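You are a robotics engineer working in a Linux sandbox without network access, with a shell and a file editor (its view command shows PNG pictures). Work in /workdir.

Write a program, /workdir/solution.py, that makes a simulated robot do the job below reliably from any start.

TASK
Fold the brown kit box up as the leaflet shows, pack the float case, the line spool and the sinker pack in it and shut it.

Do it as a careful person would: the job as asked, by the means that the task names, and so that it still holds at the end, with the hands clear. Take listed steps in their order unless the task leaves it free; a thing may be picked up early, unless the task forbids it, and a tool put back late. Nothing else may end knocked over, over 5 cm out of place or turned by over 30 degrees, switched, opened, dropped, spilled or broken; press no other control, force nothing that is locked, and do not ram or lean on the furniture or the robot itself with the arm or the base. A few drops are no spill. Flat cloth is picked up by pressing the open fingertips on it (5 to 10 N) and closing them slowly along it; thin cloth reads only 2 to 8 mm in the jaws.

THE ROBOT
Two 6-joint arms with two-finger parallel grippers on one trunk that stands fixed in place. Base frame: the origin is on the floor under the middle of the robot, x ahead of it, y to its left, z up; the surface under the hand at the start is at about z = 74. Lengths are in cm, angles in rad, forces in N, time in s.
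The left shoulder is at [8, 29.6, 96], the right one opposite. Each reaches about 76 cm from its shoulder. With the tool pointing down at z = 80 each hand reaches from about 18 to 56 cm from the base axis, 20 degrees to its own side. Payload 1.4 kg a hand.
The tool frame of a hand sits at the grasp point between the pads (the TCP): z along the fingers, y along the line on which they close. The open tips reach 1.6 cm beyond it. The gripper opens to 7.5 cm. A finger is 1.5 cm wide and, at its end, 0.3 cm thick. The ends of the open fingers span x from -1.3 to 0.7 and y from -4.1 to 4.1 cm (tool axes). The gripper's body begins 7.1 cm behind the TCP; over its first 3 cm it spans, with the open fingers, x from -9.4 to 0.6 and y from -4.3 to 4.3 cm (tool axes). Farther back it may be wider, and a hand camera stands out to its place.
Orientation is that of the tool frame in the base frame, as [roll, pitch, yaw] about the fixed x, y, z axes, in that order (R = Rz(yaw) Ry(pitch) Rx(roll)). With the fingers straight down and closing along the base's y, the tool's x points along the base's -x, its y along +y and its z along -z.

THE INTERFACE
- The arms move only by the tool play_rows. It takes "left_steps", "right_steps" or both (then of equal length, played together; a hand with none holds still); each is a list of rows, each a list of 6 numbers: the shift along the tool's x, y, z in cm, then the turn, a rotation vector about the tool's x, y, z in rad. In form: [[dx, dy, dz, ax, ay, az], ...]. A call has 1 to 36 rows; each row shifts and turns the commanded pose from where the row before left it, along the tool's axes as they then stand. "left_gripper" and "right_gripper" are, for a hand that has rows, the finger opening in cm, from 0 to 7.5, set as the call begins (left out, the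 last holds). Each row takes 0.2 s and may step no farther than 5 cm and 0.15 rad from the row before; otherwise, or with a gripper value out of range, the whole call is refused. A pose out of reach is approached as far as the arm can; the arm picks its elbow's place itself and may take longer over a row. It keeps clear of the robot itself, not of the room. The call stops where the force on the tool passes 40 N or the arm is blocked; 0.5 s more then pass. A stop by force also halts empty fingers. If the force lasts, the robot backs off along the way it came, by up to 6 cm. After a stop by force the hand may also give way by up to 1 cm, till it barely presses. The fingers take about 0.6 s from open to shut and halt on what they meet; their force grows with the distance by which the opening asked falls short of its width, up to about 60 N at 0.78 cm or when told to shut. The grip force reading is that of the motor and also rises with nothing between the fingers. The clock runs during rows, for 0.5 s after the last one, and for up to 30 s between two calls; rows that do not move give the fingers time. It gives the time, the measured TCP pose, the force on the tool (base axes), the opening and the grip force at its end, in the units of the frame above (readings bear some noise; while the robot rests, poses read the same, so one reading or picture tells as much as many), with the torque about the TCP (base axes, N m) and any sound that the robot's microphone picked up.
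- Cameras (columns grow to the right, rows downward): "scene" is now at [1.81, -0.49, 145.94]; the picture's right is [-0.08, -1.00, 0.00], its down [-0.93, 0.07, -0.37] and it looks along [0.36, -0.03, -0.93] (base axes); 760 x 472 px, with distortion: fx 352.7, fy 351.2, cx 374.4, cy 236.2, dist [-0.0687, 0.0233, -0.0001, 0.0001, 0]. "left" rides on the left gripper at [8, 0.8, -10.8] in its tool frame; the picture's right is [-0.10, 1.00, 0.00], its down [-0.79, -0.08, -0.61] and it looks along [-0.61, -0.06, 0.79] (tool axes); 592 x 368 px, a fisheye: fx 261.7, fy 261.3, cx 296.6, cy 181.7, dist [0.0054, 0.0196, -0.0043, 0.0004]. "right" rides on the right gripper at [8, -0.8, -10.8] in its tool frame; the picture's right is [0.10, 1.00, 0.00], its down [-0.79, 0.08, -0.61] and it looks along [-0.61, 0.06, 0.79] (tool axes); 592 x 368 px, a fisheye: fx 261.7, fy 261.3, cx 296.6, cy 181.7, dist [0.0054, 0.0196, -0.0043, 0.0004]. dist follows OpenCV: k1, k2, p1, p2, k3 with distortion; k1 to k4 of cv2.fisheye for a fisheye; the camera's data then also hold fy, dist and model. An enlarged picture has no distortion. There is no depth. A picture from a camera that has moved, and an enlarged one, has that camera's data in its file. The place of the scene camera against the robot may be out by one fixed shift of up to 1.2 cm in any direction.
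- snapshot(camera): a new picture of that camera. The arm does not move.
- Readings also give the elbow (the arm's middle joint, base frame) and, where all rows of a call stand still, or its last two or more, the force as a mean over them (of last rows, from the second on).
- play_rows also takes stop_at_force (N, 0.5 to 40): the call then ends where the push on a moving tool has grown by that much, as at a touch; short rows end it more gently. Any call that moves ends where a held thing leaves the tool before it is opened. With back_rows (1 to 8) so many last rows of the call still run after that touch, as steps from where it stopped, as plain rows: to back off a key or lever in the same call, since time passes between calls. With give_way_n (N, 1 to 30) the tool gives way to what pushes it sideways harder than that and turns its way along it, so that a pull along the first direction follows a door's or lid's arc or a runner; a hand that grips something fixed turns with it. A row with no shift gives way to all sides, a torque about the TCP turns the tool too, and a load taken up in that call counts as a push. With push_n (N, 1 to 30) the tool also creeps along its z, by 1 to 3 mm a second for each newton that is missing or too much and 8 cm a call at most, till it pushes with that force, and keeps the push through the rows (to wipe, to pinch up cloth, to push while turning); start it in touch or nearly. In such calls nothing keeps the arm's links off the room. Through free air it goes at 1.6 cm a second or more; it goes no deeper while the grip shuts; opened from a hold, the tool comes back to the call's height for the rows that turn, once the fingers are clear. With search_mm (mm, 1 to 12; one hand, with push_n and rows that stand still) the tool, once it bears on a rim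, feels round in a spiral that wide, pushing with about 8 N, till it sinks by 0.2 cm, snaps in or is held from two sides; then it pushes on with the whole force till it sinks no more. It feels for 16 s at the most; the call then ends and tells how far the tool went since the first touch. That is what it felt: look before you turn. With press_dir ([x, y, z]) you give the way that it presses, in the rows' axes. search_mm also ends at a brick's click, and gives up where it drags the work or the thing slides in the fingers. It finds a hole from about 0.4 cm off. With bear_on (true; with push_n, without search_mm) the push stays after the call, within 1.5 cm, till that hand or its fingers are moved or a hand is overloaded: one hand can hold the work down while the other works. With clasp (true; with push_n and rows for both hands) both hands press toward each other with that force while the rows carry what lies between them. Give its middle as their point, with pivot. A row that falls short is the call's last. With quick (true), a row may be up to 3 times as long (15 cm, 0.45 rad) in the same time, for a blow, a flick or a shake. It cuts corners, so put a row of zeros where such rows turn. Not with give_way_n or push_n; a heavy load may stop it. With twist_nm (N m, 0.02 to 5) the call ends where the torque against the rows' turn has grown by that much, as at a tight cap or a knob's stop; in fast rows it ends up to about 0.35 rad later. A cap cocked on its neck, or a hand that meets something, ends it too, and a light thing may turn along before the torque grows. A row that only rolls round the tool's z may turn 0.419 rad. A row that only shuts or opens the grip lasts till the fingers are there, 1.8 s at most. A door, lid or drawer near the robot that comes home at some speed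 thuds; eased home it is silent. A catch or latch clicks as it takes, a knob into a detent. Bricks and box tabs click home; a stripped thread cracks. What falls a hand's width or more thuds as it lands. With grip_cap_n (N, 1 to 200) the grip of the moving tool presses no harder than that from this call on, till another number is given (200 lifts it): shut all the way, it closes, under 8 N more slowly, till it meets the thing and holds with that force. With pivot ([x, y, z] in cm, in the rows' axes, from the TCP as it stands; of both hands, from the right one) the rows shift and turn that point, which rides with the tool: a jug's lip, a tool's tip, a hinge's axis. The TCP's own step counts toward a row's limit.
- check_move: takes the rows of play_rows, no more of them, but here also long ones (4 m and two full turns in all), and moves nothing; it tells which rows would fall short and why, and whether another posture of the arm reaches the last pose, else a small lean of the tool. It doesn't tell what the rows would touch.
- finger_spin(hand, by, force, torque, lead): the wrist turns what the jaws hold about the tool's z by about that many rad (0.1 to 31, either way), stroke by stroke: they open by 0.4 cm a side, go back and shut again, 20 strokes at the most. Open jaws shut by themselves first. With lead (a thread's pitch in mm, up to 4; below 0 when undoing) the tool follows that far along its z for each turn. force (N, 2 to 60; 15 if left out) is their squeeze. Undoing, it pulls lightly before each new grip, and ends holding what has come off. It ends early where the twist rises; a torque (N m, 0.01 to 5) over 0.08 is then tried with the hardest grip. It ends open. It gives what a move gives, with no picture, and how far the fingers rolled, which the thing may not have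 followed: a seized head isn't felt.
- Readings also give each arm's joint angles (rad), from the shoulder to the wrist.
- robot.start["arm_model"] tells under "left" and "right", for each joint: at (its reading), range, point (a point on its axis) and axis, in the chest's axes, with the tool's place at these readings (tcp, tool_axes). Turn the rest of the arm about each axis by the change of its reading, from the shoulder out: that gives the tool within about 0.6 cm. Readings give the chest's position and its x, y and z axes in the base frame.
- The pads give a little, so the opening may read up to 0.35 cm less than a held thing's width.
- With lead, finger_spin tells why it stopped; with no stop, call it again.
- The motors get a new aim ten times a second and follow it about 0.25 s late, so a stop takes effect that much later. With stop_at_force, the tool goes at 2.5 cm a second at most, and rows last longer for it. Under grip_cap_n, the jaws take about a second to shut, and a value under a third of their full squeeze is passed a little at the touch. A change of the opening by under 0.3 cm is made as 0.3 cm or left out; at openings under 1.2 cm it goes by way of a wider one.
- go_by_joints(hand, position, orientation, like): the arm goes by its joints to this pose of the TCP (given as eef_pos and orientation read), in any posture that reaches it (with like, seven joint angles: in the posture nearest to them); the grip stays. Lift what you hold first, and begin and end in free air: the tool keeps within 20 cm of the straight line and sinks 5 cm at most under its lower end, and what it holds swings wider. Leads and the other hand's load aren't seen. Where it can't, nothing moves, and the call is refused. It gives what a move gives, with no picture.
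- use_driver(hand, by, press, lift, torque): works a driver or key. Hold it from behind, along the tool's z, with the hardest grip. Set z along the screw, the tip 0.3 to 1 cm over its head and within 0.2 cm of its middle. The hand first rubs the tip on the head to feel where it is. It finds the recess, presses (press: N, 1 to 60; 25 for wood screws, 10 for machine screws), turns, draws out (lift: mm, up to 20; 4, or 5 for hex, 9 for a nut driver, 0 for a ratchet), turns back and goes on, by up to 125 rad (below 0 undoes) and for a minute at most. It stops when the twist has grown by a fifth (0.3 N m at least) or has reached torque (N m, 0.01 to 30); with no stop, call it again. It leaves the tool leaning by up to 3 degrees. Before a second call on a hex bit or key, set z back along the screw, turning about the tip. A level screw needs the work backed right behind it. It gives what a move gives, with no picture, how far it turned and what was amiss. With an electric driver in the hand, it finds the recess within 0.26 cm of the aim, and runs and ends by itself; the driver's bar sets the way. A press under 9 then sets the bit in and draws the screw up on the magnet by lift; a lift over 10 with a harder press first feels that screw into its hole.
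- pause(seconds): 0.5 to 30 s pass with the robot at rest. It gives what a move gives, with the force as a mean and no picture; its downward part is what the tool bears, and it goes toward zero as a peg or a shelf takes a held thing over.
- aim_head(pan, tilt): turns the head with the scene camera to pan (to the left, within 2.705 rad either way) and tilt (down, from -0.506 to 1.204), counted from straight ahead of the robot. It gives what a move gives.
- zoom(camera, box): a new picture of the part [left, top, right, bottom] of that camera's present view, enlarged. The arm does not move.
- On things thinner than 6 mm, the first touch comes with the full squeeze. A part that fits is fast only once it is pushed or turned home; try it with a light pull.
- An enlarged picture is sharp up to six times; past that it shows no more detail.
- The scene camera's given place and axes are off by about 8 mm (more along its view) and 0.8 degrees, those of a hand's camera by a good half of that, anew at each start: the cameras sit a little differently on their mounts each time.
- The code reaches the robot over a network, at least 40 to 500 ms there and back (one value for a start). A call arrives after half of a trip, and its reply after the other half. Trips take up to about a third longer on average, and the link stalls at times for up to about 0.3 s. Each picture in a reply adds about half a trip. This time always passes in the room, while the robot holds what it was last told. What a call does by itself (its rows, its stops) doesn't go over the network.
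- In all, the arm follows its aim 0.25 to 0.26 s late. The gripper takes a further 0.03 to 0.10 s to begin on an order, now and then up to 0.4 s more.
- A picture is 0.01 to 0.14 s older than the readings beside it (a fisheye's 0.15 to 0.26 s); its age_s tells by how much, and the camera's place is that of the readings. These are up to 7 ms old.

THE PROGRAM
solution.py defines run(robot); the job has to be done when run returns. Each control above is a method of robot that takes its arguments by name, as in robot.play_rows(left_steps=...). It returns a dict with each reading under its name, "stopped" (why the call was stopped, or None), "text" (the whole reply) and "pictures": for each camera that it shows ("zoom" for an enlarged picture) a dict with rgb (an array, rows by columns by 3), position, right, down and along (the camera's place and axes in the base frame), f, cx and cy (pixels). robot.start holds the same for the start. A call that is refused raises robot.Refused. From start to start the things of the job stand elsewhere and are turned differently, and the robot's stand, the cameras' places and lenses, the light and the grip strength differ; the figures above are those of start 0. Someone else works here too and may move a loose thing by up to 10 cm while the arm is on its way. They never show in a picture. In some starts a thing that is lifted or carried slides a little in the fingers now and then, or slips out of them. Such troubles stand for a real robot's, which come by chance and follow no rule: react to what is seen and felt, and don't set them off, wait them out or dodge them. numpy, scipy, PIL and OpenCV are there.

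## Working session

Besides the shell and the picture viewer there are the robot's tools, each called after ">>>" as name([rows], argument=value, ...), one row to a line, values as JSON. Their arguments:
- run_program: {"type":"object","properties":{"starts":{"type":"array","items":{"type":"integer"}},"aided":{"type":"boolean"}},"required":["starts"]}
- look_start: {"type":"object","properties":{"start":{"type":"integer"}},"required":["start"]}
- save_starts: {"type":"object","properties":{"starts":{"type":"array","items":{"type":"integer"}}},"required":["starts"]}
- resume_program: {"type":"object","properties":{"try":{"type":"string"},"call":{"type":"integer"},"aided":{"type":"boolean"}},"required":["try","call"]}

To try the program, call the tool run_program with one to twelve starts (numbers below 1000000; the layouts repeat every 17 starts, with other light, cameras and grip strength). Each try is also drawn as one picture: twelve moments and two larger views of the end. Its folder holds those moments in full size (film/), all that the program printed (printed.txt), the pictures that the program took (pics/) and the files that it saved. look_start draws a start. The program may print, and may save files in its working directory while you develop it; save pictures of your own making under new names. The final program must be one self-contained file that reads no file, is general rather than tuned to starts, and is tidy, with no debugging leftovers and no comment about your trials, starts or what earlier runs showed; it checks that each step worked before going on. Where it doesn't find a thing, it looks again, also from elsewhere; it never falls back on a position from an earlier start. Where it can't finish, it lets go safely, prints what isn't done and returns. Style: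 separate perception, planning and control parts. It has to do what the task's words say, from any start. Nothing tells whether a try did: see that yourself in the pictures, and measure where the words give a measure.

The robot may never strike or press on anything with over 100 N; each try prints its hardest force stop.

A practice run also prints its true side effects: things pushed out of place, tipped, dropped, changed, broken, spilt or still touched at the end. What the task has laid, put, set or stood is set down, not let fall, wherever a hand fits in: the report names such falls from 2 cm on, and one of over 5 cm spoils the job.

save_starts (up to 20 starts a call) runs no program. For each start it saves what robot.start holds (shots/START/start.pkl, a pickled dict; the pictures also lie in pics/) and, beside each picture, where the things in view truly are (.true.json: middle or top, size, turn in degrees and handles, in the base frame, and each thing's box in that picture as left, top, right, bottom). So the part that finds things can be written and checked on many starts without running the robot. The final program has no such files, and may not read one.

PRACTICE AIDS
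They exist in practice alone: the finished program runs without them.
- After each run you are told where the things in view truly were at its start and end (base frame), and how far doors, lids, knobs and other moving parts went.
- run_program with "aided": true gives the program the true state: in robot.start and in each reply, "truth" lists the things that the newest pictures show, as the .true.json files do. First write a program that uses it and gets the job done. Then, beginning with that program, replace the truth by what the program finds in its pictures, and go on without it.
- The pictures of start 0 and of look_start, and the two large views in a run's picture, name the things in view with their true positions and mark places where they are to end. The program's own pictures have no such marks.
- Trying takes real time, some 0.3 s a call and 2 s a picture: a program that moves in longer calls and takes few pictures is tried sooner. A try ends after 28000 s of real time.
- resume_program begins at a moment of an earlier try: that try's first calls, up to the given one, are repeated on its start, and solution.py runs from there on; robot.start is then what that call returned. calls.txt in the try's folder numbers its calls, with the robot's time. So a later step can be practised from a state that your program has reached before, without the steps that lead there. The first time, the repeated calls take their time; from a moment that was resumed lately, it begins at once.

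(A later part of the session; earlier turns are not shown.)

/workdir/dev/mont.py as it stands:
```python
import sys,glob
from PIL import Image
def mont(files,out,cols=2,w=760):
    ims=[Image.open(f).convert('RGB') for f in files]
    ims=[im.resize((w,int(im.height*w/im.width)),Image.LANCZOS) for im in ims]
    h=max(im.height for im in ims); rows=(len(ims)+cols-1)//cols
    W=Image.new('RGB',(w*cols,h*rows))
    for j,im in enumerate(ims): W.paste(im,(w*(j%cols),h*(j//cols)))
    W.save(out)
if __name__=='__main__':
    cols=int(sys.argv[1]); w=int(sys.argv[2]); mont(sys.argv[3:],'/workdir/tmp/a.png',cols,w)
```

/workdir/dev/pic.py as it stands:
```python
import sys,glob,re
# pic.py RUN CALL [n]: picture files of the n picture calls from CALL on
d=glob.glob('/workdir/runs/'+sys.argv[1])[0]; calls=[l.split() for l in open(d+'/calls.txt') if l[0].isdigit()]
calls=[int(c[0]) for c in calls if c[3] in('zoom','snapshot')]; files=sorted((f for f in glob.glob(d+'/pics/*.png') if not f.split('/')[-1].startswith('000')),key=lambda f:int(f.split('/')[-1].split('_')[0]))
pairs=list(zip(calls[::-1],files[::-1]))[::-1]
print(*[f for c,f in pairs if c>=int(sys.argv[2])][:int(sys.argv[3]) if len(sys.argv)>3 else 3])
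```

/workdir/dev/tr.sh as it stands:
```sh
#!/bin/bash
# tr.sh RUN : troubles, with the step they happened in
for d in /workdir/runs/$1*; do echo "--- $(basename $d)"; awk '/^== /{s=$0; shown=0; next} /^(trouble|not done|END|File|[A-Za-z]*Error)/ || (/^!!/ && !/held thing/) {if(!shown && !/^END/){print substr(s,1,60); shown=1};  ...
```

>>> run_program(starts=[48,43,50,35,36,39,40,41,44,45], aided=true)

```text
start 48: the program ran to its end; ended at 897 s after 449 calls; force stops 0; side effects: none; picture: runs/077_start48/film.png
truly, at the start (base frame, cm): brown kit box middle [37.2, 13.1, 74.1], turned 149.0 degrees; float case middle [28.5, 46.6, 74.9], turned -23.0 degrees; brown kit box inside top [37.2, 13.0, 74.3], turned 149.0 degrees; line spool middle [48.3, 46.6, 74.8], turned -92.0 degrees; sinker pack middle [35.5, -22.8, 74.9], turned -106.0 degrees; brown kit box back wall middle [31.7, 3.9, 74.1], turned to -0.0 degrees (shut 90.0, open 0.0); brown kit box lid middle [26.5, -4.8, 74.1], turned to 0.0 degrees (shut 90.0, open 0.0); brown kit box right lid wing middle [17.6, 0.1, 74.1], turned to 0.0 degrees (shut 90.0, open 0.0); brown kit box right back ear middle [22.2, 9.7, 74.1], turned to 0.0 degrees (shut 90.0, open 0.0); brown kit box left lid wing middle [35.1, -10.3, 74.1], turned to 0.0 degrees (shut 90.0, open 0.0); brown kit box left back ear middle [41.4, -1.8, 74.1], turned to 0.0 degrees (shut 90.0, open 0.0); brown kit box lid flap middle [21.5, -13.2, 74.1], turned to 0.0 degrees (shut 90.0, open 0.0); brown kit box right front ear middle [33.1, 28.1, 74.1], turned to -0.0 degrees (shut 90.0, open 0.0); brown kit box right side middle [27.6, 18.9, 74.1], turned to 0.0 degrees (shut 90.0, open 0.0); brown kit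 box left side middle [46.9, 7.4, 74.1], turned to -0.0 degrees (shut 90.0, open 0.0); brown kit box inner wall middle [45.7, 27.3, 74.1], turned to -0.0 degrees (shut 90.0, open 0.0)
truly, at the end (base frame, cm): brown kit box middle [36.3, 0.9, 74.1], turned 180.0 degrees; yellow core pin middle [36.0, -60.9, 75.5], turned -90.0 degrees; blue core pin middle [36.0, -65.3, 75.5], turned -90.0 degrees; red core pin middle [36.0, -69.7, 75.4], turned -90.0 degrees; pin board middle [40.7, -65.3, 75.0], turned -90.0 degrees; brown kit box wall top middle [36.3, 8.7, 79.3], turned to 78.4 degrees (shut 90.0, open 0.0); brown kit box front wall middle [36.3, 9.1, 76.7], turned to 89.6 degrees (shut 90.0, open 0.0); brown kit box inner wall middle [36.3, 8.4, 76.9], turned to 100.6 degrees (shut 90.0, open 0.0); brown kit box lid flap middle [36.3, 7.9, 76.8], turned to 86.0 degrees (shut 90.0, open 0.0); brown kit box back wall middle [36.3, -7.4, 76.7], turned to 87.7 degrees (shut 90.0, open 0.0)
truly, parts that move: brown kit box back wall turns from 90 (shut) to 0 (open) degrees: -0 at the start, -2.4 to 90.5 on the way, 87.7 at the end; brown kit box lid turns from 90 (shut) to 0 (open) degrees: 0 at the start, 0 to 93.8 on the way, 93.8 at the end; brown kit box right lid wing turns from 90 (shut) to 0 (open) degrees: 0 at the start, 0 to 155.5 on the way, 92.1 at the end; brown kit box right back ear turns from 90 (shut) to 0 (open) degrees: 0 at the start, -10.6 to 155.8 on the way, 90.1 at the end; brown kit box left lid wing turns from 90 (shut) to 0 (open) degrees: 0 at the start, -0.1 to 159.8 on the way, 94.4 at the end; brown kit box left back ear turns from 90 (shut) to 0 (open) degrees: 0 at the start, -6.9 to 155 on the way, 90 at the end; brown kit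 box lid flap turns from 90 (shut) to 0 (open) degrees: 0 at the start, -21.1 to 124.4 on the way, 86 at the end; brown kit box right front ear turns from 90 (shut) to 0 (open) degrees: -0 at the start, -10.3 to 143.4 on the way, 89.6 at the end

start 43: the program ran to its end; ended at 760 s after 465 calls; force stops 0; side effects: none; picture: runs/077_start43/film.png
truly, at the start (base frame, cm): brown kit box middle [32.7, 14.6, 74.1], turned 162.0 degrees; float case middle [34.5, 40.1, 74.9], turned -16.0 degrees; brown kit box inside top [32.7, 14.4, 74.3], turned 162.0 degrees; line spool middle [46.9, 42.6, 74.8], turned -95.0 degrees; sinker pack middle [35.2, -26.9, 74.9], turned -73.0 degrees; brown kit box lid middle [26.1, -5.3, 74.1], turned to -0.0 degrees (shut 90.0, open 0.0); brown kit box right front ear middle [25.5, 28.3, 74.1], turned to -0.0 degrees (shut 90.0, open 0.0); brown kit box back wall middle [29.3, 4.4, 74.1], turned to -0.0 degrees (shut 90.0, open 0.0); brown kit box left lid wing middle [35.7, -8.8, 74.1], turned to 0.0 degrees (shut 90.0, open 0.0); brown kit box right lid wing middle [16.4, -2.4, 74.1], turned to 0.0 degrees (shut 90.0, open 0.0); brown kit box inner wall middle [37.9, 30.2, 74.1], turned to -0.0 degrees (shut 90.0, open 0.0); brown kit box wall top middle [37.0, 27.5, 74.1], turned to -0.0 degrees (shut 90.0, open 0.0); brown kit box left back ear middle [40.0, 0.9, 74.1], turned to 0.0 degrees (shut 90.0, open 0.0); brown kit box front wall middle [36.1, 24.8, 74.1], turned to -0.0 degrees (shut 90.0, open 0.0); brown kit box lid flap middle [23.1, -14.5, 74.1], turned to 0.0 degrees (shut 90.0, open 0.0); brown kit box right back ear middle [18.7, 8.0, 74.1], turned to 0.0 degrees (shut 90.0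, open 0.0)
truly, at the end (base frame, cm): brown kit box middle [36.2, 2.1, 74.1], turned -179.0 degrees; float case middle [33.5, 42.4, 74.9], turned -21.0 degrees; brown kit box inside top [36.2, 1.9, 74.3], turned -179.0 degrees; line spool middle [46.9, 42.6, 74.8], turned -95.0 degrees; sinker pack middle [35.2, -35.6, 74.9], turned 180.0 degrees; brown kit box lid flap middle [36.4, -19.3, 90.2], turned to 71.0 degrees (shut 90.0, open 0.0); brown kit box right lid wing middle [28.3, -14.3, 84.1], turned to 93.3 degrees (shut 90.0, open 0.0); brown kit box lid middle [36.4, -15.4, 82.6], turned to 18.6 degrees (shut 90.0, open 0.0); yellow core pin middle [36.0, -65.9, 75.5], turned -90.0 degrees; brown kit box left lid wing middle [44.4, -14.1, 84.1], turned to 94.1 degrees (shut 90.0, open 0.0); blue core pin middle [36.0, -70.3, 75.5], turned -90.0 degrees; brown kit box wall top middle [36.1, 9.9, 79.3], turned to 79.8 degrees (shut 90.0, open 0.0); brown kit box front wall middle [36.1, 10.3, 76.7], turned to 89.5 degrees (shut 90.0, open 0.0); brown kit box inner wall middle [36.1, 9.5, 76.9], turned to 99.2 degrees (shut 90.0, open 0.0); red core pin middle [36.0, -74.7, 75.4], turned -90.0 degrees; pin board middle [40.7, -70.3, 75.0], turned -90.0 degrees
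truly, parts that move: brown kit box lid turns from 90 (shut) to 0 (open) degrees: -0 at the start, -0 to 50 on the way, 18.6 at the end; brown kit box right front ear turns from 90 (shut) to 0 (open) degrees: -0 at the start, -6.8 to 142.3 on the way, 89.6 at the end; brown kit box back wall turns from 90 (shut) to 0 (open) degrees: -0 at the start, -2.1 to 30.8 on the way, 30.8 at the end; brown kit box left lid wing turns from 90 (shut) to 0 (open) degrees: 0 at the start, 0 to 158.8 on the way, 94.1 at the end; brown kit box right lid wing turns from 90 (shut) to 0 (open) degrees: 0 at the start, 0 to 157.5 on the way, 93.3 at the end; brown kit box inner wall turns from 90 (shut) to 0 (open) degrees: -0 at the start, -0 to 110.4 on the way, 99.2 at the end; brown kit box wall top turns from 90 (shut) to 0 (open) degrees: -0 at the start, -0.1 to 97.7 on the way, 79.8 at the end; brown kit box left back ear turns from 90 (shut) to 0 (open) degrees: 0 at the start, -14.3 to 155.5 on the way, 91.7 at the end

start 50: the program ran to its end; ended at 760 s after 431 calls; force stops 0; side effects: none; picture: runs/077_start50/film.png
truly, at the start (base frame, cm): brown kit box middle [45.5, 18.1, 74.1], turned -150.0 degrees; float case middle [43.2, 42.5, 74.9], turned 2.0 degrees; brown kit box inside top [45.6, 17.9, 74.3], turned -150.0 degrees; line spool middle [58.7, 41.5, 74.8], turned -101.0 degrees; sinker pack middle [42.7, -27.9, 74.9], turned -82.0 degrees; brown kit box inner wall middle [37.4, 32.4, 74.1], turned to -0.0 degrees (shut 90.0, open 0.0); brown kit box wall top middle [38.8, 29.9, 74.1], turned to -0.0 degrees (shut 90.0, open 0.0); brown kit box front wall middle [40.2, 27.4, 74.1], turned to -0.0 degrees (shut 90.0, open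 0.0); brown kit box right front ear middle [30.5, 21.9, 74.1], turned to -0.0 degrees (shut 90.0, open 0.0); brown kit box right back ear middle [41.1, 3.2, 74.1], turned to 0.0 degrees (shut 90.0, open 0.0); brown kit box right side middle [35.8, 12.5, 74.1], turned to 0.0 degrees (shut 90.0, open 0.0); brown kit box left front ear middle [50.0, 32.9, 74.1], turned to -0.0 degrees (shut 90.0, open 0.0); brown kit box right lid wing middle [47.2, -5.4, 74.1], turned to 0.0 degrees (shut 90.0, open 0.0); brown kit box back wall middle [50.9, 8.7, 74.1], turned to -0.0 degrees (shut 90.0, open 0.0); brown kit box left side middle [55.3, 23.6, 74.1], turned to 0.0 degrees (shut 90.0, open 0.0); brown kit box lid middle [55.9, -0.1, 74.1], turned to 0.0 degrees (shut 90.0, open 0.0)
truly, at the end (base frame, cm): brown kit box middle [38.9, 3.2, 74.1], turned 179.0 degrees; yellow core pin middle [46.0, -65.9, 75.5], turned -90.0 degrees; brown kit box wall top middle [39.0, 11.1, 79.3], turned to 79.3 degrees (shut 90.0, open 0.0); brown kit box front wall middle [39.0, 11.4, 76.7], turned to 89.6 degrees (shut 90.0, open 0.0); brown kit box inner wall middle [39.0, 10.7, 76.9], turned to 99.8 degrees (shut 90.0, open 0.0); blue core pin middle [46.0, -70.3, 75.5], turned -90.0 degrees; brown kit box lid flap middle [39.0, 10.2, 76.8], turned to 86.2 degrees (shut 90.0, open 0.0)
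truly, parts that move: brown kit box inner wall turns from 90 (shut) to 0 (open) degrees: -0 at the start, -0 to 111.1 on the way, 99.8 at the end; brown kit box wall top turns from 90 (shut) to 0 (open) degrees: -0 at the start, -0.1 to 98.5 on the way, 79.3 at the end; brown kit box front wall turns from 90 (shut) to 0 (open) degrees: -0 at the start, -1.5 to 90.5 on the way, 89.6 at the end; brown kit box right front ear turns from 90 (shut) to 0 (open) degrees: -0 at the start, -6.8 to 144 on the way, 89.6 at the end; brown kit box right back ear turns from 90 (shut) to 0 (open) degrees: 0 at the start, -7 to 155.7 on the way, 89.8 at the end; brown kit box right side turns from 90 (shut) to 0 (open) degrees: 0 at the start, 0 to 139.5 on the way, 90.8 at the end; brown kit box left front ear turns from 90 (shut) to 0 (open) degrees: -0 at the start, -11.3 to 143.5 on the way, 89.6 at the end; brown kit box right lid wing turns from 90 (shut) to 0 (open) degrees: 0 at the start, 0 to 155.4 on the way, 92 at the end

start 35: the program ran to its end; ended at 756 s after 423 calls; force stops 0; side effects: none; picture: runs/077_start35/film.png
truly, at the start (base frame, cm): brown kit box middle [51.3, 1.3, 74.1], turned 150.0 degrees; float case middle [47.9, 36.2, 74.9], turned -22.0 degrees; brown kit box inside top [51.3, 1.2, 74.3], turned 150.0 degrees; line spool middle [61.2, 34.4, 74.8], turned -76.0 degrees; sinker pack middle [52.6, -32.9, 74.9], turned -75.0 degrees; brown kit box right side middle [41.6, 6.9, 74.1], turned to 0.0 degrees (shut 90.0, open 0.0); brown kit box right front ear middle [47.0, 16.2, 74.1], turned to -0.0 degrees (shut 90.0, open 0.0); brown kit box lid flap middle [36.0, -25.2, 74.1], turned to 0.0 degrees (shut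 90.0, open 0.0); brown kit box right back ear middle [36.3, -2.3, 74.1], turned to 0.0 degrees (shut 90.0, open 0.0); brown kit box front wall middle [56.7, 10.6, 74.1], turned to -0.0 degrees (shut 90.0, open 0.0); brown kit box right lid wing middle [31.9, -12.0, 74.1], turned to 0.0 degrees (shut 90.0, open 0.0); brown kit box lid middle [40.9, -16.8, 74.1], turned to -0.0 degrees (shut 90.0, open 0.0); brown kit box wall top middle [58.1, 13.1, 74.1], turned to -0.0 degrees (shut 90.0, open 0.0); brown kit box back wall middle [46.0, -8.0, 74.1], turned to -0.0 degrees (shut 90.0, open 0.0); brown kit box left lid wing middle [49.5, -22.2, 74.1], turned to 0.0 degrees (shut 90.0, open 0.0); brown kit box inner wall middle [59.6, 15.6, 74.1], turned to -0.0 degrees (shut 90.0, open 0.0)
truly, at the end (base frame, cm): brown kit box middle [38.9, 1.6, 74.1], turned 179.0 degrees; brown kit box right front ear middle [33.3, 9.5, 76.7], turned to 89.6 degrees (shut 90.0, open 0.0); brown kit box wall top middle [39.0, 9.4, 79.3], turned to 80.9 degrees (shut 90.0, open 0.0); brown kit box front wall middle [39.0, 9.7, 76.7], turned to 89.5 degrees (shut 90.0, open 0.0); brown kit box inner wall middle [39.0, 9.0, 76.8], turned to 98.2 degrees (shut 90.0, open 0.0); brown kit box lid flap middle [39.0, 8.6, 76.7], turned to 86.0 degrees (shut 90.0, open 0.0); brown kit box right back ear middle [33.0, -6.2, 76.7], turned to 90.2 degrees (shut 90.0, open 0.0)
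truly, parts that move: brown kit box right side turns from 90 (shut) to 0 (open) degrees: 0 at the start, 0 to 139.7 on the way, 89.6 at the end; brown kit box right front ear turns from 90 (shut) to 0 (open) degrees: -0 at the start, -7.3 to 143.1 on the way, 89.6 at the end; brown kit box lid flap turns from 90 (shut) to 0 (open) degrees: 0 at the start, -20.7 to 123.9 on the way, 86 at the end; brown kit box right back ear turns from 90 (shut) to 0 (open) degrees: 0 at the start, -7.6 to 155.2 on the way, 90.2 at the end; brown kit box front wall turns from 90 (shut) to 0 (open) degrees: -0 at the start, -1 to 90.5 on the way, 89.5 at the end; brown kit box right lid wing turns from 90 (shut) to 0 (open) degrees: 0 at the start, 0 to 157.9 on the way, 93.4 at the end; brown kit box lid turns from 90 (shut) to 0 (open) degrees: -0 at the start, -0 to 93.8 on the way, 93.8 at the end; brown kit box wall top turns from 90 (shut) to 0 (open) degrees: -0 at the start, -0 to 98.3 on the way, 80.9 at the end

start 36: the program ran to its end; ended at 890 s after 440 calls; force stops 0; side effects: none; picture: runs/077_start36/film.png
truly, at the start (base frame, cm): brown kit box middle [39.8, 14.8, 74.1], turned -165.0 degrees; float case middle [35.1, 45.5, 74.9], turned -11.0 degrees; brown kit box inside top [39.8, 14.6, 74.3], turned -165.0 degrees; line spool middle [54.0, 44.6, 74.8], turned -86.0 degrees; sinker pack middle [39.2, -22.9, 74.9], turned -73.0 degrees; brown kit box right back ear middle [31.6, 1.7, 74.1], turned to 0.0 degrees (shut 90.0, open 0.0); brown kit box right lid wing middle [35.3, -8.3, 74.1], turned to 0.0 degrees (shut 90.0, open 0.0); brown kit box right side middle [28.9, 12.0, 74.1], turned to 0.0 degrees (shut 90.0,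 open 0.0); brown kit box back wall middle [42.4, 4.4, 74.1], turned to -0.0 degrees (shut 90.0, open 0.0); brown kit box lid middle [45.0, -5.5, 74.1], turned to 0.0 degrees (shut 90.0, open 0.0); brown kit box right front ear middle [26.2, 22.4, 74.1], turned to -0.0 degrees (shut 90.0, open 0.0); brown kit box inner wall middle [35.6, 30.7, 74.1], turned to -0.0 degrees (shut 90.0, open 0.0); brown kit box wall top middle [36.3, 28.0, 74.1], turned to -0.0 degrees (shut 90.0, open 0.0); brown kit box front wall middle [37.1, 25.2, 74.1], turned to -0.0 degrees (shut 90.0, open 0.0); brown kit box lid flap middle [47.5, -14.9, 74.1], turned to 0.0 degrees (shut 90.0, open 0.0); brown kit box left back ear middle [53.3, 7.3, 74.1], turned to 0.0 degrees (shut 90.0, open 0.0)
truly, at the end (base frame, cm): brown kit box middle [38.5, 2.8, 74.1], turned 180.0 degrees; yellow core pin middle [41.0, -60.9, 75.5], turned -90.0 degrees; blue core pin middle [41.0, -65.3, 75.5], turned -90.0 degrees; red core pin middle [41.0, -69.7, 75.4], turned -90.0 degrees; brown kit box wall top middle [38.5, 10.7, 79.3], turned to 80.3 degrees (shut 90.0, open 0.0); brown kit box front wall middle [38.5, 11.0, 76.7], turned to 89.5 degrees (shut 90.0, open 0.0); pin board middle [45.7, -65.3, 75.0], turned -90.0 degrees; brown kit box inner wall middle [38.5, 10.3, 76.9], turned to 98.7 degrees (shut 90.0, open 0.0); brown kit box lid flap middle [38.5, 9.9, 76.7], turned to 85.9 degrees (shut 90.0, open 0.0); brown kit box right back ear middle [32.6, -4.9, 76.7], turned to 90.4 degrees (shut 90.0, open 0.0)
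truly, parts that move: brown kit box right back ear turns from 90 (shut) to 0 (open) degrees: 0 at the start, -8.4 to 155.4 on the way, 90.4 at the end; brown kit box right lid wing turns from 90 (shut) to 0 (open) degrees: 0 at the start, 0 to 158 on the way, 93.6 at the end; brown kit box right side turns from 90 (shut) to 0 (open) degrees: 0 at the start, 0 to 140.1 on the way, 89.6 at the end; brown kit box back wall turns from 90 (shut) to 0 (open) degrees: -0 at the start, -2.3 to 90.5 on the way, 87.7 at the end; brown kit box lid turns from 90 (shut) to 0 (open) degrees: 0 at the start, 0 to 93.9 on the way, 93.9 at the end; brown kit box right front ear turns from 90 (shut) to 0 (open) degrees: -0 at the start, -8.2 to 142.5 on the way, 89.6 at the end; brown kit box inner wall turns from 90 (shut) to 0 (open) degrees: -0 at the start, -0 to 107.6 on the way, 98.7 at the end; brown kit box wall top turns from 90 (shut) to 0 (open) degrees: -0 at the start, -0 to 96.2 on the way, 80.3 at the end

start 39: the program ran to its end; ended at 689 s after 399 calls; force stops 0; side effects: none; picture: runs/077_start39/film.png
truly, at the start (base frame, cm): brown kit box middle [45.3, -7.2, 74.1], turned 158.0 degrees; float case middle [43.6, 26.4, 74.9], turned 9.0 degrees; brown kit box inside top [45.3, -7.4, 74.3], turned 158.0 degrees; line spool middle [55.2, 28.2, 74.8], turned -95.0 degrees; sinker pack middle [43.3, -42.4, 74.9], turned -85.0 degrees; brown kit box right back ear middle [30.9, -12.8, 74.1], turned to 0.0 degrees (shut 90.0, open 0.0); brown kit box right lid wing middle [27.8, -23.0, 74.1], turned to 0.0 degrees (shut 90.0, open 0.0); brown kit box back wall middle [41.2, -17.2, 74.1], turned to -0.0 degrees (shut 90.0, open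 0.0); brown kit box lid middle [37.4, -26.6, 74.1], turned to 0.0 degrees (shut 90.0, open 0.0); brown kit box right side middle [34.9, -3.0, 74.1], turned to 0.0 degrees (shut 90.0, open 0.0); brown kit box lid flap middle [33.6, -35.6, 74.1], turned to 0.0 degrees (shut 90.0, open 0.0); brown kit box left lid wing middle [46.6, -30.8, 74.1], turned to 0.0 degrees (shut 90.0, open 0.0); brown kit box left back ear middle [51.6, -21.4, 74.1], turned to 0.0 degrees (shut 90.0, open 0.0); brown kit box right front ear middle [39.1, 7.0, 74.1], turned to -0.0 degrees (shut 90.0, open 0.0); brown kit box left side middle [55.7, -11.5, 74.1], turned to 0.0 degrees (shut 90.0, open 0.0); brown kit box front wall middle [49.4, 2.7, 74.1], turned to -0.0 degrees (shut 90.0, open 0.0)
truly, at the end (base frame, cm): brown kit box middle [39.2, 2.9, 74.1], turned 179.0 degrees; brown kit box wall top middle [39.3, 10.8, 79.3], turned to 80.0 degrees (shut 90.0, open 0.0); brown kit box front wall middle [39.3, 11.1, 76.7], turned to 89.5 degrees (shut 90.0, open 0.0); brown kit box inner wall middle [39.3, 10.4, 76.9], turned to 99.0 degrees (shut 90.0, open 0.0); brown kit box lid flap middle [39.3, 9.9, 76.7], turned to 85.9 degrees (shut 90.0, open 0.0); brown kit box right back ear middle [33.4, -4.9, 76.6], turned to 89.6 degrees (shut 90.0, open 0.0)
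truly, parts that move: brown kit box right back ear turns from 90 (shut) to 0 (open) degrees: 0 at the start, -6.8 to 154.8 on the way, 89.6 at the end; brown kit box right lid wing turns from 90 (shut) to 0 (open) degrees: 0 at the start, 0 to 157.4 on the way, 93 at the end; brown kit box back wall turns from 90 (shut) to 0 (open) degrees: -0 at the start, -2.3 to 90.6 on the way, 87.6 at the end; brown kit box lid turns from 90 (shut) to 0 (open) degrees: 0 at the start, 0 to 93.9 on the way, 93.9 at the end; brown kit box right side turns from 90 (shut) to 0 (open) degrees: 0 at the start, 0 to 139.1 on the way, 91.1 at the end; brown kit box lid flap turns from 90 (shut) to 0 (open) degrees: 0 at the start, -20.5 to 123.3 on the way, 85.9 at the end; brown kit box left lid wing turns from 90 (shut) to 0 (open) degrees: 0 at the start, 0 to 156.5 on the way, 92.5 at the end; brown kit box left back ear turns from 90 (shut) to 0 (open) degrees: 0 at the start, -13.4 to 155.7 on the way, 89.6 at the end

start 40: the program ran to its end; ended at 701 s after 405 calls; force stops 0; side effects: none; picture: runs/077_start40/film.png
truly, at the start (base frame, cm): brown kit box middle [49.7, 7.3, 74.1], turned 155.0 degrees; float case middle [46.3, 35.5, 74.9], turned 3.0 degrees; brown kit box inside top [49.7, 7.2, 74.3], turned 155.0 degrees; line spool middle [60.4, 37.1, 74.8], turned -72.0 degrees; sinker pack middle [48.4, -32.1, 74.9], turned -73.0 degrees; brown kit box right lid wing middle [31.6, -7.7, 74.1], turned to 0.0 degrees (shut 90.0, open 0.0); brown kit box right back ear middle [35.1, 2.3, 74.1], turned to 0.0 degrees (shut 90.0, open 0.0); brown kit box lid middle [41.0, -11.7, 74.1], turned to 0.0 degrees (shut 90.0, open 0.0);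 brown kit box lid flap middle [36.9, -20.5, 74.1], turned to 0.0 degrees (shut 90.0, open 0.0); brown kit box back wall middle [45.2, -2.4, 74.1], turned to -0.0 degrees (shut 90.0, open 0.0); brown kit box right side middle [39.6, 12.0, 74.1], turned to 0.0 degrees (shut 90.0, open 0.0); brown kit box left lid wing middle [50.0, -16.2, 74.1], turned to 0.0 degrees (shut 90.0, open 0.0); brown kit box left back ear middle [55.4, -7.1, 74.1], turned to 0.0 degrees (shut 90.0, open 0.0); brown kit box right front ear middle [44.1, 21.8, 74.1], turned to -0.0 degrees (shut 90.0, open 0.0); brown kit box left side middle [59.9, 2.6, 74.1], turned to -0.0 degrees (shut 90.0, open 0.0); brown kit box front wall middle [54.3, 17.1, 74.1], turned to -0.0 degrees (shut 90.0, open 0.0)
truly, at the end (base frame, cm): brown kit box middle [39.0, 3.5, 74.1], turned 180.0 degrees; brown kit box wall top middle [39.1, 11.3, 79.3], turned to 79.9 degrees (shut 90.0, open 0.0); brown kit box front wall middle [39.1, 11.6, 76.7], turned to 89.5 degrees (shut 90.0, open 0.0); brown kit box inner wall middle [39.1, 10.9, 76.9], turned to 99.1 degrees (shut 90.0, open 0.0); brown kit box lid flap middle [39.1, 10.5, 76.7], turned to 85.9 degrees (shut 90.0, open 0.0)
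truly, parts that move: brown kit box right lid wing turns from 90 (shut) to 0 (open) degrees: 0 at the start, 0 to 155.7 on the way, 92.1 at the end; brown kit box right back ear turns from 90 (shut) to 0 (open) degrees: 0 at the start, -6.9 to 155.1 on the way, 89.6 at the end; brown kit box lid turns from 90 (shut) to 0 (open) degrees: 0 at the start, 0 to 93.9 on the way, 93.9 at the end; brown kit box lid flap turns from 90 (shut) to 0 (open) degrees: 0 at the start, -20.6 to 124.6 on the way, 85.9 at the end; brown kit box back wall turns from 90 (shut) to 0 (open) degrees: -0 at the start, -2.6 to 90.6 on the way, 87.7 at the end; brown kit box right side turns from 90 (shut) to 0 (open) degrees: 0 at the start, 0 to 139.4 on the way, 91.3 at the end; brown kit box left lid wing turns from 90 (shut) to 0 (open) degrees: 0 at the start, 0 to 156.2 on the way, 92.3 at the end; brown kit box left back ear turns from 90 (shut) to 0 (open) degrees: 0 at the start, -12 to 155.2 on the way, 90.1 at the end

start 41: the program ran to its end; ended at 771 s after 404 calls; force stops 0; side effects: none; picture: runs/077_start41/film.png
truly, at the start (base frame, cm): brown kit box middle [44.1, 4.5, 74.1], turned -166.0 degrees; float case middle [43.7, 31.5, 74.9], turned -9.0 degrees; brown kit box inside top [44.1, 4.3, 74.3], turned -166.0 degrees; line spool middle [58.1, 31.3, 74.8], turned -105.0 degrees; sinker pack middle [47.6, -36.5, 74.9], turned -89.0 degrees; brown kit box right side middle [33.2, 1.7, 74.1], turned to -0.0 degrees (shut 90.0, open 0.0); brown kit box right back ear middle [35.9, -8.7, 74.1], turned to 0.0 degrees (shut 90.0, open 0.0); brown kit box inner wall middle [40.0, 20.4, 74.1], turned to -0.0 degrees (shut 90.0, open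 0.0); brown kit box right front ear middle [30.5, 12.1, 74.1], turned to -0.0 degrees (shut 90.0, open 0.0); brown kit box wall top middle [40.7, 17.7, 74.1], turned to -0.0 degrees (shut 90.0, open 0.0); brown kit box right lid wing middle [39.5, -18.6, 74.1], turned to 0.0 degrees (shut 90.0, open 0.0); brown kit box front wall middle [41.4, 14.9, 74.1], turned to -0.0 degrees (shut 90.0, open 0.0); brown kit box back wall middle [46.7, -5.9, 74.1], turned to -0.0 degrees (shut 90.0, open 0.0); brown kit box lid middle [49.3, -15.8, 74.1], turned to 0.0 degrees (shut 90.0, open 0.0); brown kit box left front ear middle [52.2, 17.7, 74.1], turned to -0.0 degrees (shut 90.0, open 0.0); brown kit box left side middle [54.9, 7.3, 74.1], turned to -0.0 degrees (shut 90.0, open 0.0)
truly, at the end (base frame, cm): brown kit box middle [39.1, 3.6, 74.1], turned 179.0 degrees; brown kit box wall top middle [39.1, 11.5, 79.3], turned to 78.8 degrees (shut 90.0, open 0.0); brown kit box front wall middle [39.2, 11.8, 76.7], turned to 89.6 degrees (shut 90.0, open 0.0); brown kit box inner wall middle [39.1, 11.1, 76.9], turned to 100.3 degrees (shut 90.0, open 0.0); brown kit box lid flap middle [39.1, 10.7, 76.8], turned to 86.0 degrees (shut 90.0, open 0.0)
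truly, parts that move: brown kit box right side turns from 90 (shut) to 0 (open) degrees: -0 at the start, -0 to 138.3 on the way, 91.3 at the end; brown kit box right back ear turns from 90 (shut) to 0 (open) degrees: 0 at the start, -5.5 to 155.6 on the way, 89.9 at the end; brown kit box inner wall turns from 90 (shut) to 0 (open) degrees: -0 at the start, -0.1 to 110.7 on the way, 100.3 at the end; brown kit box right front ear turns from 90 (shut) to 0 (open) degrees: -0 at the start, -5.4 to 143.8 on the way, 89.6 at the end; brown kit box wall top turns from 90 (shut) to 0 (open) degrees: -0 at the start, -0.1 to 91.3 on the way, 78.8 at the end; brown kit box right lid wing turns from 90 (shut) to 0 (open) degrees: 0 at the start, 0 to 157.6 on the way, 93.3 at the end; brown kit box front wall turns from 90 (shut) to 0 (open) degrees: -0 at the start, -1 to 90.5 on the way, 89.6 at the end; brown kit box back wall turns from 90 (shut) to 0 (open) degrees: -0 at the start, -2.4 to 90.6 on the way, 87.7 at the end

start 44: the program ran to its end; ended at 844 s after 423 calls; force stops 0; side effects: none; picture: runs/077_start44/film.png
truly, at the start (base frame, cm): brown kit box middle [47.5, 0.7, 74.1], turned 175.0 degrees; float case middle [49.1, 27.5, 74.9], turned -22.0 degrees; brown kit box inside top [47.5, 0.5, 74.3], turned 175.0 degrees; line spool middle [61.5, 27.2, 74.8], turned -116.0 degrees; sinker pack middle [50.1, -42.3, 74.9], turned -63.0 degrees; brown kit box right back ear middle [35.4, -9.0, 74.1], turned to 0.0 degrees (shut 90.0, open 0.0); brown kit box right lid wing middle [35.5, -19.6, 74.1], turned to 0.0 degrees (shut 90.0, open 0.0); brown kit box right side middle [36.3, 1.7, 74.1], turned to 0.0 degrees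 (shut 90.0, open 0.0); brown kit box back wall middle [46.5, -10.0, 74.1], turned to -0.0 degrees (shut 90.0, open 0.0); brown kit box lid middle [45.6, -20.2, 74.1], turned to 0.0 degrees (shut 90.0, open 0.0); brown kit box right front ear middle [37.3, 12.4, 74.1], turned to -0.0 degrees (shut 90.0, open 0.0); brown kit box lid flap middle [44.8, -29.9, 74.1], turned to 0.0 degrees (shut 90.0, open 0.0); brown kit box front wall middle [48.4, 11.4, 74.1], turned to -0.0 degrees (shut 90.0, open 0.0); brown kit box left back ear middle [57.7, -10.9, 74.1], turned to 0.0 degrees (shut 90.0, open 0.0); brown kit box left lid wing middle [55.7, -21.4, 74.1], turned to 0.0 degrees (shut 90.0, open 0.0); brown kit box wall top middle [48.7, 14.2, 74.1], turned to -0.0 degrees (shut 90.0, open 0.0)
truly, at the end (base frame, cm): brown kit box middle [39.1, 9.7, 74.1], turned 177.0 degrees; brown kit box wall top middle [39.5, 17.5, 79.3], turned to 80.3 degrees (shut 90.0, open 0.0); brown kit box front wall middle [39.5, 17.9, 76.7], turned to 89.5 degrees (shut 90.0, open 0.0); brown kit box inner wall middle [39.5, 17.2, 76.9], turned to 98.8 degrees (shut 90.0, open 0.0); brown kit box lid flap middle [39.5, 16.7, 76.8], turned to 86.1 degrees (shut 90.0, open 0.0); brown kit box right side middle [30.5, 10.2, 76.7], turned to 91.0 degrees (shut 90.0, open 0.0); brown kit box right lid wing middle [31.0, 9.7, 77.1], turned to 92.6 degrees (shut 90.0, open 0.0); brown kit box lid middle [39.1, 9.0, 79.1], turned to 93.7 degrees (shut 90.0, open 0.0)
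truly, parts that move: brown kit box right back ear turns from 90 (shut) to 0 (open) degrees: 0 at the start, -6.8 to 155.3 on the way, 89.8 at the end; brown kit box right lid wing turns from 90 (shut) to 0 (open) degrees: 0 at the start, 0 to 156.3 on the way, 92.6 at the end; brown kit box right side turns from 90 (shut) to 0 (open) degrees: 0 at the start, 0 to 139.1 on the way, 91 at the end; brown kit box back wall turns from 90 (shut) to 0 (open) degrees: -0 at the start, -3 to 90.6 on the way, 87.7 at the end; brown kit box lid turns from 90 (shut) to 0 (open) degrees: 0 at the start, 0 to 93.7 on the way, 93.7 at the end; brown kit box right front ear turns from 90 (shut) to 0 (open) degrees: -0 at the start, -6.6 to 143.2 on the way, 89.6 at the end; brown kit box lid flap turns from 90 (shut) to 0 (open) degrees: 0 at the start, -20.7 to 123.4 on the way, 86.1 at the end; brown kit box front wall turns from 90 (shut) to 0 (open) degrees: -0 at the start, -1.2 to 90.5 on the way, 89.5 at the end

start 45: the program ran to its end; ended at 823 s after 440 calls; force stops 0; side effects: none; picture: runs/077_start45/film.png
truly, at the start (base frame, cm): brown kit box middle [34.6, 5.1, 74.1], turned -175.0 degrees; float case middle [31.6, 30.4, 74.9], turned 6.0 degrees; brown kit box inside top [34.6, 4.9, 74.3], turned -175.0 degrees; line spool middle [46.6, 30.8, 74.8], turned -85.0 degrees; sinker pack middle [34.4, -36.2, 74.9], turned -75.0 degrees; brown kit box right back ear middle [24.5, -6.6, 74.1], turned to 0.0 degrees (shut 90.0, open 0.0); brown kit box inner wall middle [33.1, 21.5, 74.1], turned to -0.0 degrees (shut 90.0, open 0.0); brown kit box wall top middle [33.3, 18.6, 74.1], turned to -0.0 degrees (shut 90.0, open 0.0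); brown kit box front wall middle [33.6, 15.8, 74.1], turned to -0.0 degrees (shut 90.0, open 0.0); brown kit box back wall middle [35.6, -5.6, 74.1], turned to -0.0 degrees (shut 90.0, open 0.0); brown kit box right side middle [23.4, 4.0, 74.1], turned to 0.0 degrees (shut 90.0, open 0.0); brown kit box right lid wing middle [26.5, -17.0, 74.1], turned to 0.0 degrees (shut 90.0, open 0.0); brown kit box right front ear middle [22.4, 14.7, 74.1], turned to -0.0 degrees (shut 90.0, open 0.0); brown kit box left front ear middle [44.7, 16.8, 74.1], turned to -0.0 degrees (shut 90.0, open 0.0); brown kit box lid middle [36.6, -15.8, 74.1], turned to 0.0 degrees (shut 90.0, open 0.0); brown kit box left back ear middle [46.8, -4.5, 74.1], turned to 0.0 degrees (shut 90.0, open 0.0)
truly, at the end (base frame, cm): brown kit box middle [36.1, 0.1, 74.1], turned -180.0 degrees; brown kit box wall top middle [36.1, 8.0, 79.3], turned to 80.2 degrees (shut 90.0, open 0.0); brown kit box right back ear middle [30.3, -7.7, 76.7], turned to 90.6 degrees (shut 90.0, open 0.0); brown kit box back wall middle [36.1, -8.1, 76.7], turned to 87.7 degrees (shut 90.0, open 0.0); brown kit box front wall middle [36.1, 8.3, 76.7], turned to 89.5 degrees (shut 90.0, open 0.0); yellow core pin middle [36.0, -75.9, 75.5], turned -90.0 degrees; brown kit box inner wall middle [36.1, 7.6, 76.9], turned to 98.9 degrees (shut 90.0, open 0.0); brown kit box lid flap middle [36.1, 7.2, 76.8], turned to 86.1 degrees (shut 90.0, open 0.0); teal t-shirt middle [62.9, -41.9, 77.8], its own corners (two of the hem, then the upper outer ends) [[72.6, -38.7, 74.7], [63.3, -38.4, 74.5], [56.0, -34.7, 74.8], [66.3, -51.4, 74.5]], the middle of its top edge [53.4, -45.9, 75.5], 23% lying open
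truly, parts that move: brown kit box right back ear turns from 90 (shut) to 0 (open) degrees: 0 at the start, -6.7 to 155 on the way, 90.6 at the end; brown kit box inner wall turns from 90 (shut) to 0 (open) degrees: -0 at the start, -0.1 to 108.2 on the way, 98.9 at the end; brown kit box wall top turns from 90 (shut) to 0 (open) degrees: -0 at the start, -0.1 to 98 on the way, 80.2 at the end; brown kit box front wall turns from 90 (shut) to 0 (open) degrees: -0 at the start, -1.5 to 90.5 on the way, 89.5 at the end; brown kit box back wall turns from 90 (shut) to 0 (open) degrees: -0 at the start, -2.3 to 90.6 on the way, 87.7 at the end; brown kit box right side turns from 90 (shut) to 0 (open) degrees: 0 at the start, 0 to 139.3 on the way, 89.7 at the end; brown kit box right lid wing turns from 90 (shut) to 0 (open) degrees: 0 at the start, 0 to 157.1 on the way, 92.9 at the end; brown kit box right front ear turns from 90 (shut) to 0 (open) degrees: -0 at the start, -6.7 to 143.3 on the way, 89.6 at the end
```

```bash
cd /workdir; dev/tr.sh 077 | cut -c1-150; sed -n '/^== 15 /,$p' runs/077_start43/log.txt | cut -c1-140 | head -40
```

```text
--- 077_start35
== 10 lock the inner wall #196 382s (39.6,0.3,179) F=49 T=1 
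   !! 233 right hand out of reach, approached as far as the arm can: row 1 (row 1: the arm can't take that pose from thi [-1 0 0] [1 -0 -1]
   trouble: right hand out of reach
== 17 pack the line spool #342 628s (38.8,1.7,180) F=90 T=81
   trouble: the left hand does not hold the line spool
   END 423 756s cpu 31 F=90 T=81 I=98 B=88 L=94 fl=86 s+=90 w+=93 fe+=90 be+=90 s-=90 w-=93 fe-=90 be-=90 B[38.9 1.6]179
--- 077_start36
== 17 pack the line spool #353 728s (38.9,3.2,180) F=90 T=80
   trouble: the left hand does not hold the line spool
   END 440 889s cpu 36 F=90 T=80 I=99 B=88 L=94 fl=86 s+=90 w+=94 fe+=90 be+=90 s-=90 w-=94 fe-=90 be-=90 B[38.5 2.8]180
--- 077_start39
   END 399 689s cpu 35 F=90 T=80 I=99 B=87 L=95 fl=86 s+=91 w+=93 fe+=90 be+=90 s-=90 w-=92 fe-=90 be-=90 B[39.2 2.9]180
--- 077_start40
   END 405 701s cpu 27 F=90 T=80 I=99 B=87 L=94 fl=86 s+=91 w+=92 fe+=90 be+=90 s-=90 w-=92 fe-=90 be-=90 B[39.0 3.5]180
--- 077_start41
== 16 pack the float case #307 606s (38.9,3.1,179) F=90 T=79
   trouble: the left hand does not hold the float case
   END 404 771s cpu 35 F=90 T=79 I=100 B=88 L=93 fl=86 s+=91 w+=93 fe+=90 be+=90 s-=90 w-=94 fe-=90 be-=90 B[39.1 3.6]179
--- 077_start43
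== 16 pack the float case #355 639s (36.3,2.2,181) F=90 T=80
   trouble: the left hand does not hold the float case
   trouble: no free way for the left hand
   trouble: the left hand does not hold the float case
   trouble: the left hand does not hold the float case
   not done: pack the float case; pack the line spool; pack the sinker pack; shut the lid
   END 465 760s cpu 75 F=90 T=80 I=99 B=31 L=19 fl=71 s+=91 w+=93 fe+=90 be+=92 s-=89 w-=94 fe-=90 be-=92 B[36.2 2.1]181
--- 077_start44
== 19 shut the lid #349 716s (39.2,2.5,180) F=90 T=80 I=99 B
   trouble: the wings have not gone in
   END 423 844s cpu 31 F=90 T=80 I=99 B=88 L=94 fl=86 s+=91 w+=93 fe+=90 be+=90 s-=90 w-=94 fe-=90 be-=90 B[39.1 9.7]177
--- 077_start45
   END 440 823s cpu 30 F=90 T=80 I=99 B=88 L=94 fl=86 s+=90 w+=93 fe+=90 be+=91 s-=90 w-=93 fe-=90 be-=90 B[36.1 0.1]180
--- 077_start48
   END 449 897s cpu 48 F=90 T=78 I=101 B=88 L=94 fl=86 s+=91 w+=92 fe+=90 be+=90 s-=90 w-=94 fe-=90 be-=90 B[36.3 0.9]180
--- 077_start50
   END 431 760s cpu 41 F=90 T=79 I=100 B=88 L=93 fl=86 s+=91 w+=92 fe+=90 be+=90 s-=90 w-=93 fe-=90 be-=90 B[38.9 3.2]179
== 15 put the box ready for packing #349 634s (39.1,2.5,180) F=90 T=80 I=101 B=32 L=19 fl=71 s+=91 w+=93 fe+=90 be+=92 s-=89 w-=94 fe-=90 be
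  #350 636s l2[0.5 -8.0 2.0] F[2 -0 -0] w0.9/58  B[36.2 2.1]181
  #351 637s l1[0.5 -7.9 2.0] F[0 -0 -0] w3.0/0 B=31
  #352 639s l3[0.7 -8.0 6.4] F[-2 1 0] w3.0/0 
 look #355 mis0 err [-0.1 -0.1 0.0][0 0 -0]  | prior [0.2 -0.4 0.0][0 0 -1] 
== 16 pack the float case #355 639s (36.3,2.2,181) F=90 T=80 I=99 B=31 L=19 fl=71 s+=91 w+=93 fe+=90 be+=92 s-=89 w-=94 fe-=90 be-=92 B[36.2
  item #356 float  0.46 False true [34.5 40.4 74.9] -15.0
  item #356 line s 0.48 False true [46.9 42.6 74.8] -95.0
  item #356 sinker 0.78 True [35.5 -35.4] 0 true [35.2 -35.6 74.9] 180.0
  item #357 float  0.46 False true [34.5 40.4 74.9] -15.0
  item #357 line s 0.47 False true [46.9 42.6 74.8] -95.0
  item #357 sinker 0.80 True [35.5 -35.4] 0 true [35.2 -35.6 74.9] 180.0
  #358 643s l12[11.7 -40.0 23.8] F[0 -1 0] w3.0/0 
  item #359 float  0.45 False true [34.5 40.4 74.9] -15.0
  item #360 float  0.44 False true [34.5 40.4 74.9] -15.0
  item #360 line s 0.47 False true [46.9 42.6 74.8] -95.0
  item #360 sinker 0.81 True [35.4 -35.4] 0 true [35.2 -35.6 74.9] 180.0
  #361 648s r14[13.0 43.9 24.4] F[-0 0 -1] w4.0/0 
  item #362 float  0.61 True [37.4 36.7] 78 true [34.5 40.4 74.9] -15.0
  item #363 float  0.33 False true [34.5 40.4 74.9] -15.0
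  item #363 float  0.41 False true [34.5 40.4 74.9] -15.0
  item #364 line s 0.50 False true [46.9 42.6 74.8] -95.0
  item #364 sinker 0.78 True [35.4 -35.4] 0 true [35.2 -35.6 74.9] 180.0
  #365 653s l17[-1.8 -34.6 7.4] F[0 0 -0] w7.5/0 
  item #366 float  0.48 True [38.4 37.2] 87 true [34.5 40.4 74.9] -15.0
  #367 656s l8[-2.7 -35.2 0.5] F[-0 0 -0] w7.5/0 
  #368 660s l1[-2.6 -35.2 0.3] F[0 -0 0] w0.0/13 
trouble: the left hand does not hold the float case
  #369 660s l1[-2.6 -35.2 0.3] F[0 -1 -0] w0.0/13 
  #370 662s l4[-2.6 -34.0 4.8] F[0 0 0] w0.0/13 
  #371 666s l18[11.4 -40.2 24.3] F[0 -0 0] w0.0/13 
 look #374 mis0 err [-0.1 -0.1 -0.0][0 0 -0] fl-10 w-+5 | prior [-0.1 -0.1 0.0][0 0 -0] B-14 L
  item #375 float  0.12 False true [33.5 42.4 74.9] -21.0
  item #375 float  0.41 False true [33.5 42.4 74.9] -21.0
  item #376 line s 0.50 False true [46.9 42.6 74.8] -95.0
  item #376 sinker 0.79 True [35.4 -35.4] 0 true [35.2 -35.6 74.9] 180.0
  item #377 float  0.12 False true [33.5 42.4 74.9] -21.0
  item #377 float  0.41 False true [33.5 42.4 74.9] -21.0
  item #378 line s 0.50 False true [46.9 42.6 74.8] -95.0
  item #378 sinker 0.79 True [35.5 -35.5] 0 true [35.2 -35.6 74.9] 180.0
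```

```bash
cd /workdir; python3 dev/mont.py 2 700 $(python3 dev/pic.py 077_start43 360 1) $(python3 dev/pic.py 077_start43 362 1) $(python3 dev/pic.py 077_start43 363 1) $(python3 dev/pic.py 077_start43 366 1); grep "item" runs/077_start43/log.txt | head -14 | cut -c1-90
```

```text
  item #5 float  0.43 False true [34.5 40.1 74.9] -16.0
  item #5 line s 0.45 False true [46.9 42.6 74.8] -95.0
  item #6 sinker 0.75 True [35.6 -26.3] 108 true [35.2 -26.9 74.9] -73.0
  item #40 float  0.43 False true [34.5 40.1 74.9] -16.0
  item #40 line s 0.44 False true [46.9 42.6 74.8] -95.0
  item #40 sinker 0.75 True [35.4 -26.7] 108 true [35.2 -26.9 74.9] -73.0
  item #42 sinker 0.79 True [35.2 -26.6] 108 true [35.2 -26.9 74.9] -73.0
  item #53 sinker 0.88 True [35.0 -35.7] -3 true [35.2 -35.6 74.9] 180.0
  item #356 float  0.46 False true [34.5 40.4 74.9] -15.0
  item #356 line s 0.48 False true [46.9 42.6 74.8] -95.0
  item #356 sinker 0.78 True [35.5 -35.4] 0 true [35.2 -35.6 74.9] 180.0
  item #357 float  0.46 False true [34.5 40.4 74.9] -15.0
  item #357 line s 0.47 False true [46.9 42.6 74.8] -95.0
  item #357 sinker 0.80 True [35.5 -35.4] 0 true [35.2 -35.6 74.9] 180.0
```

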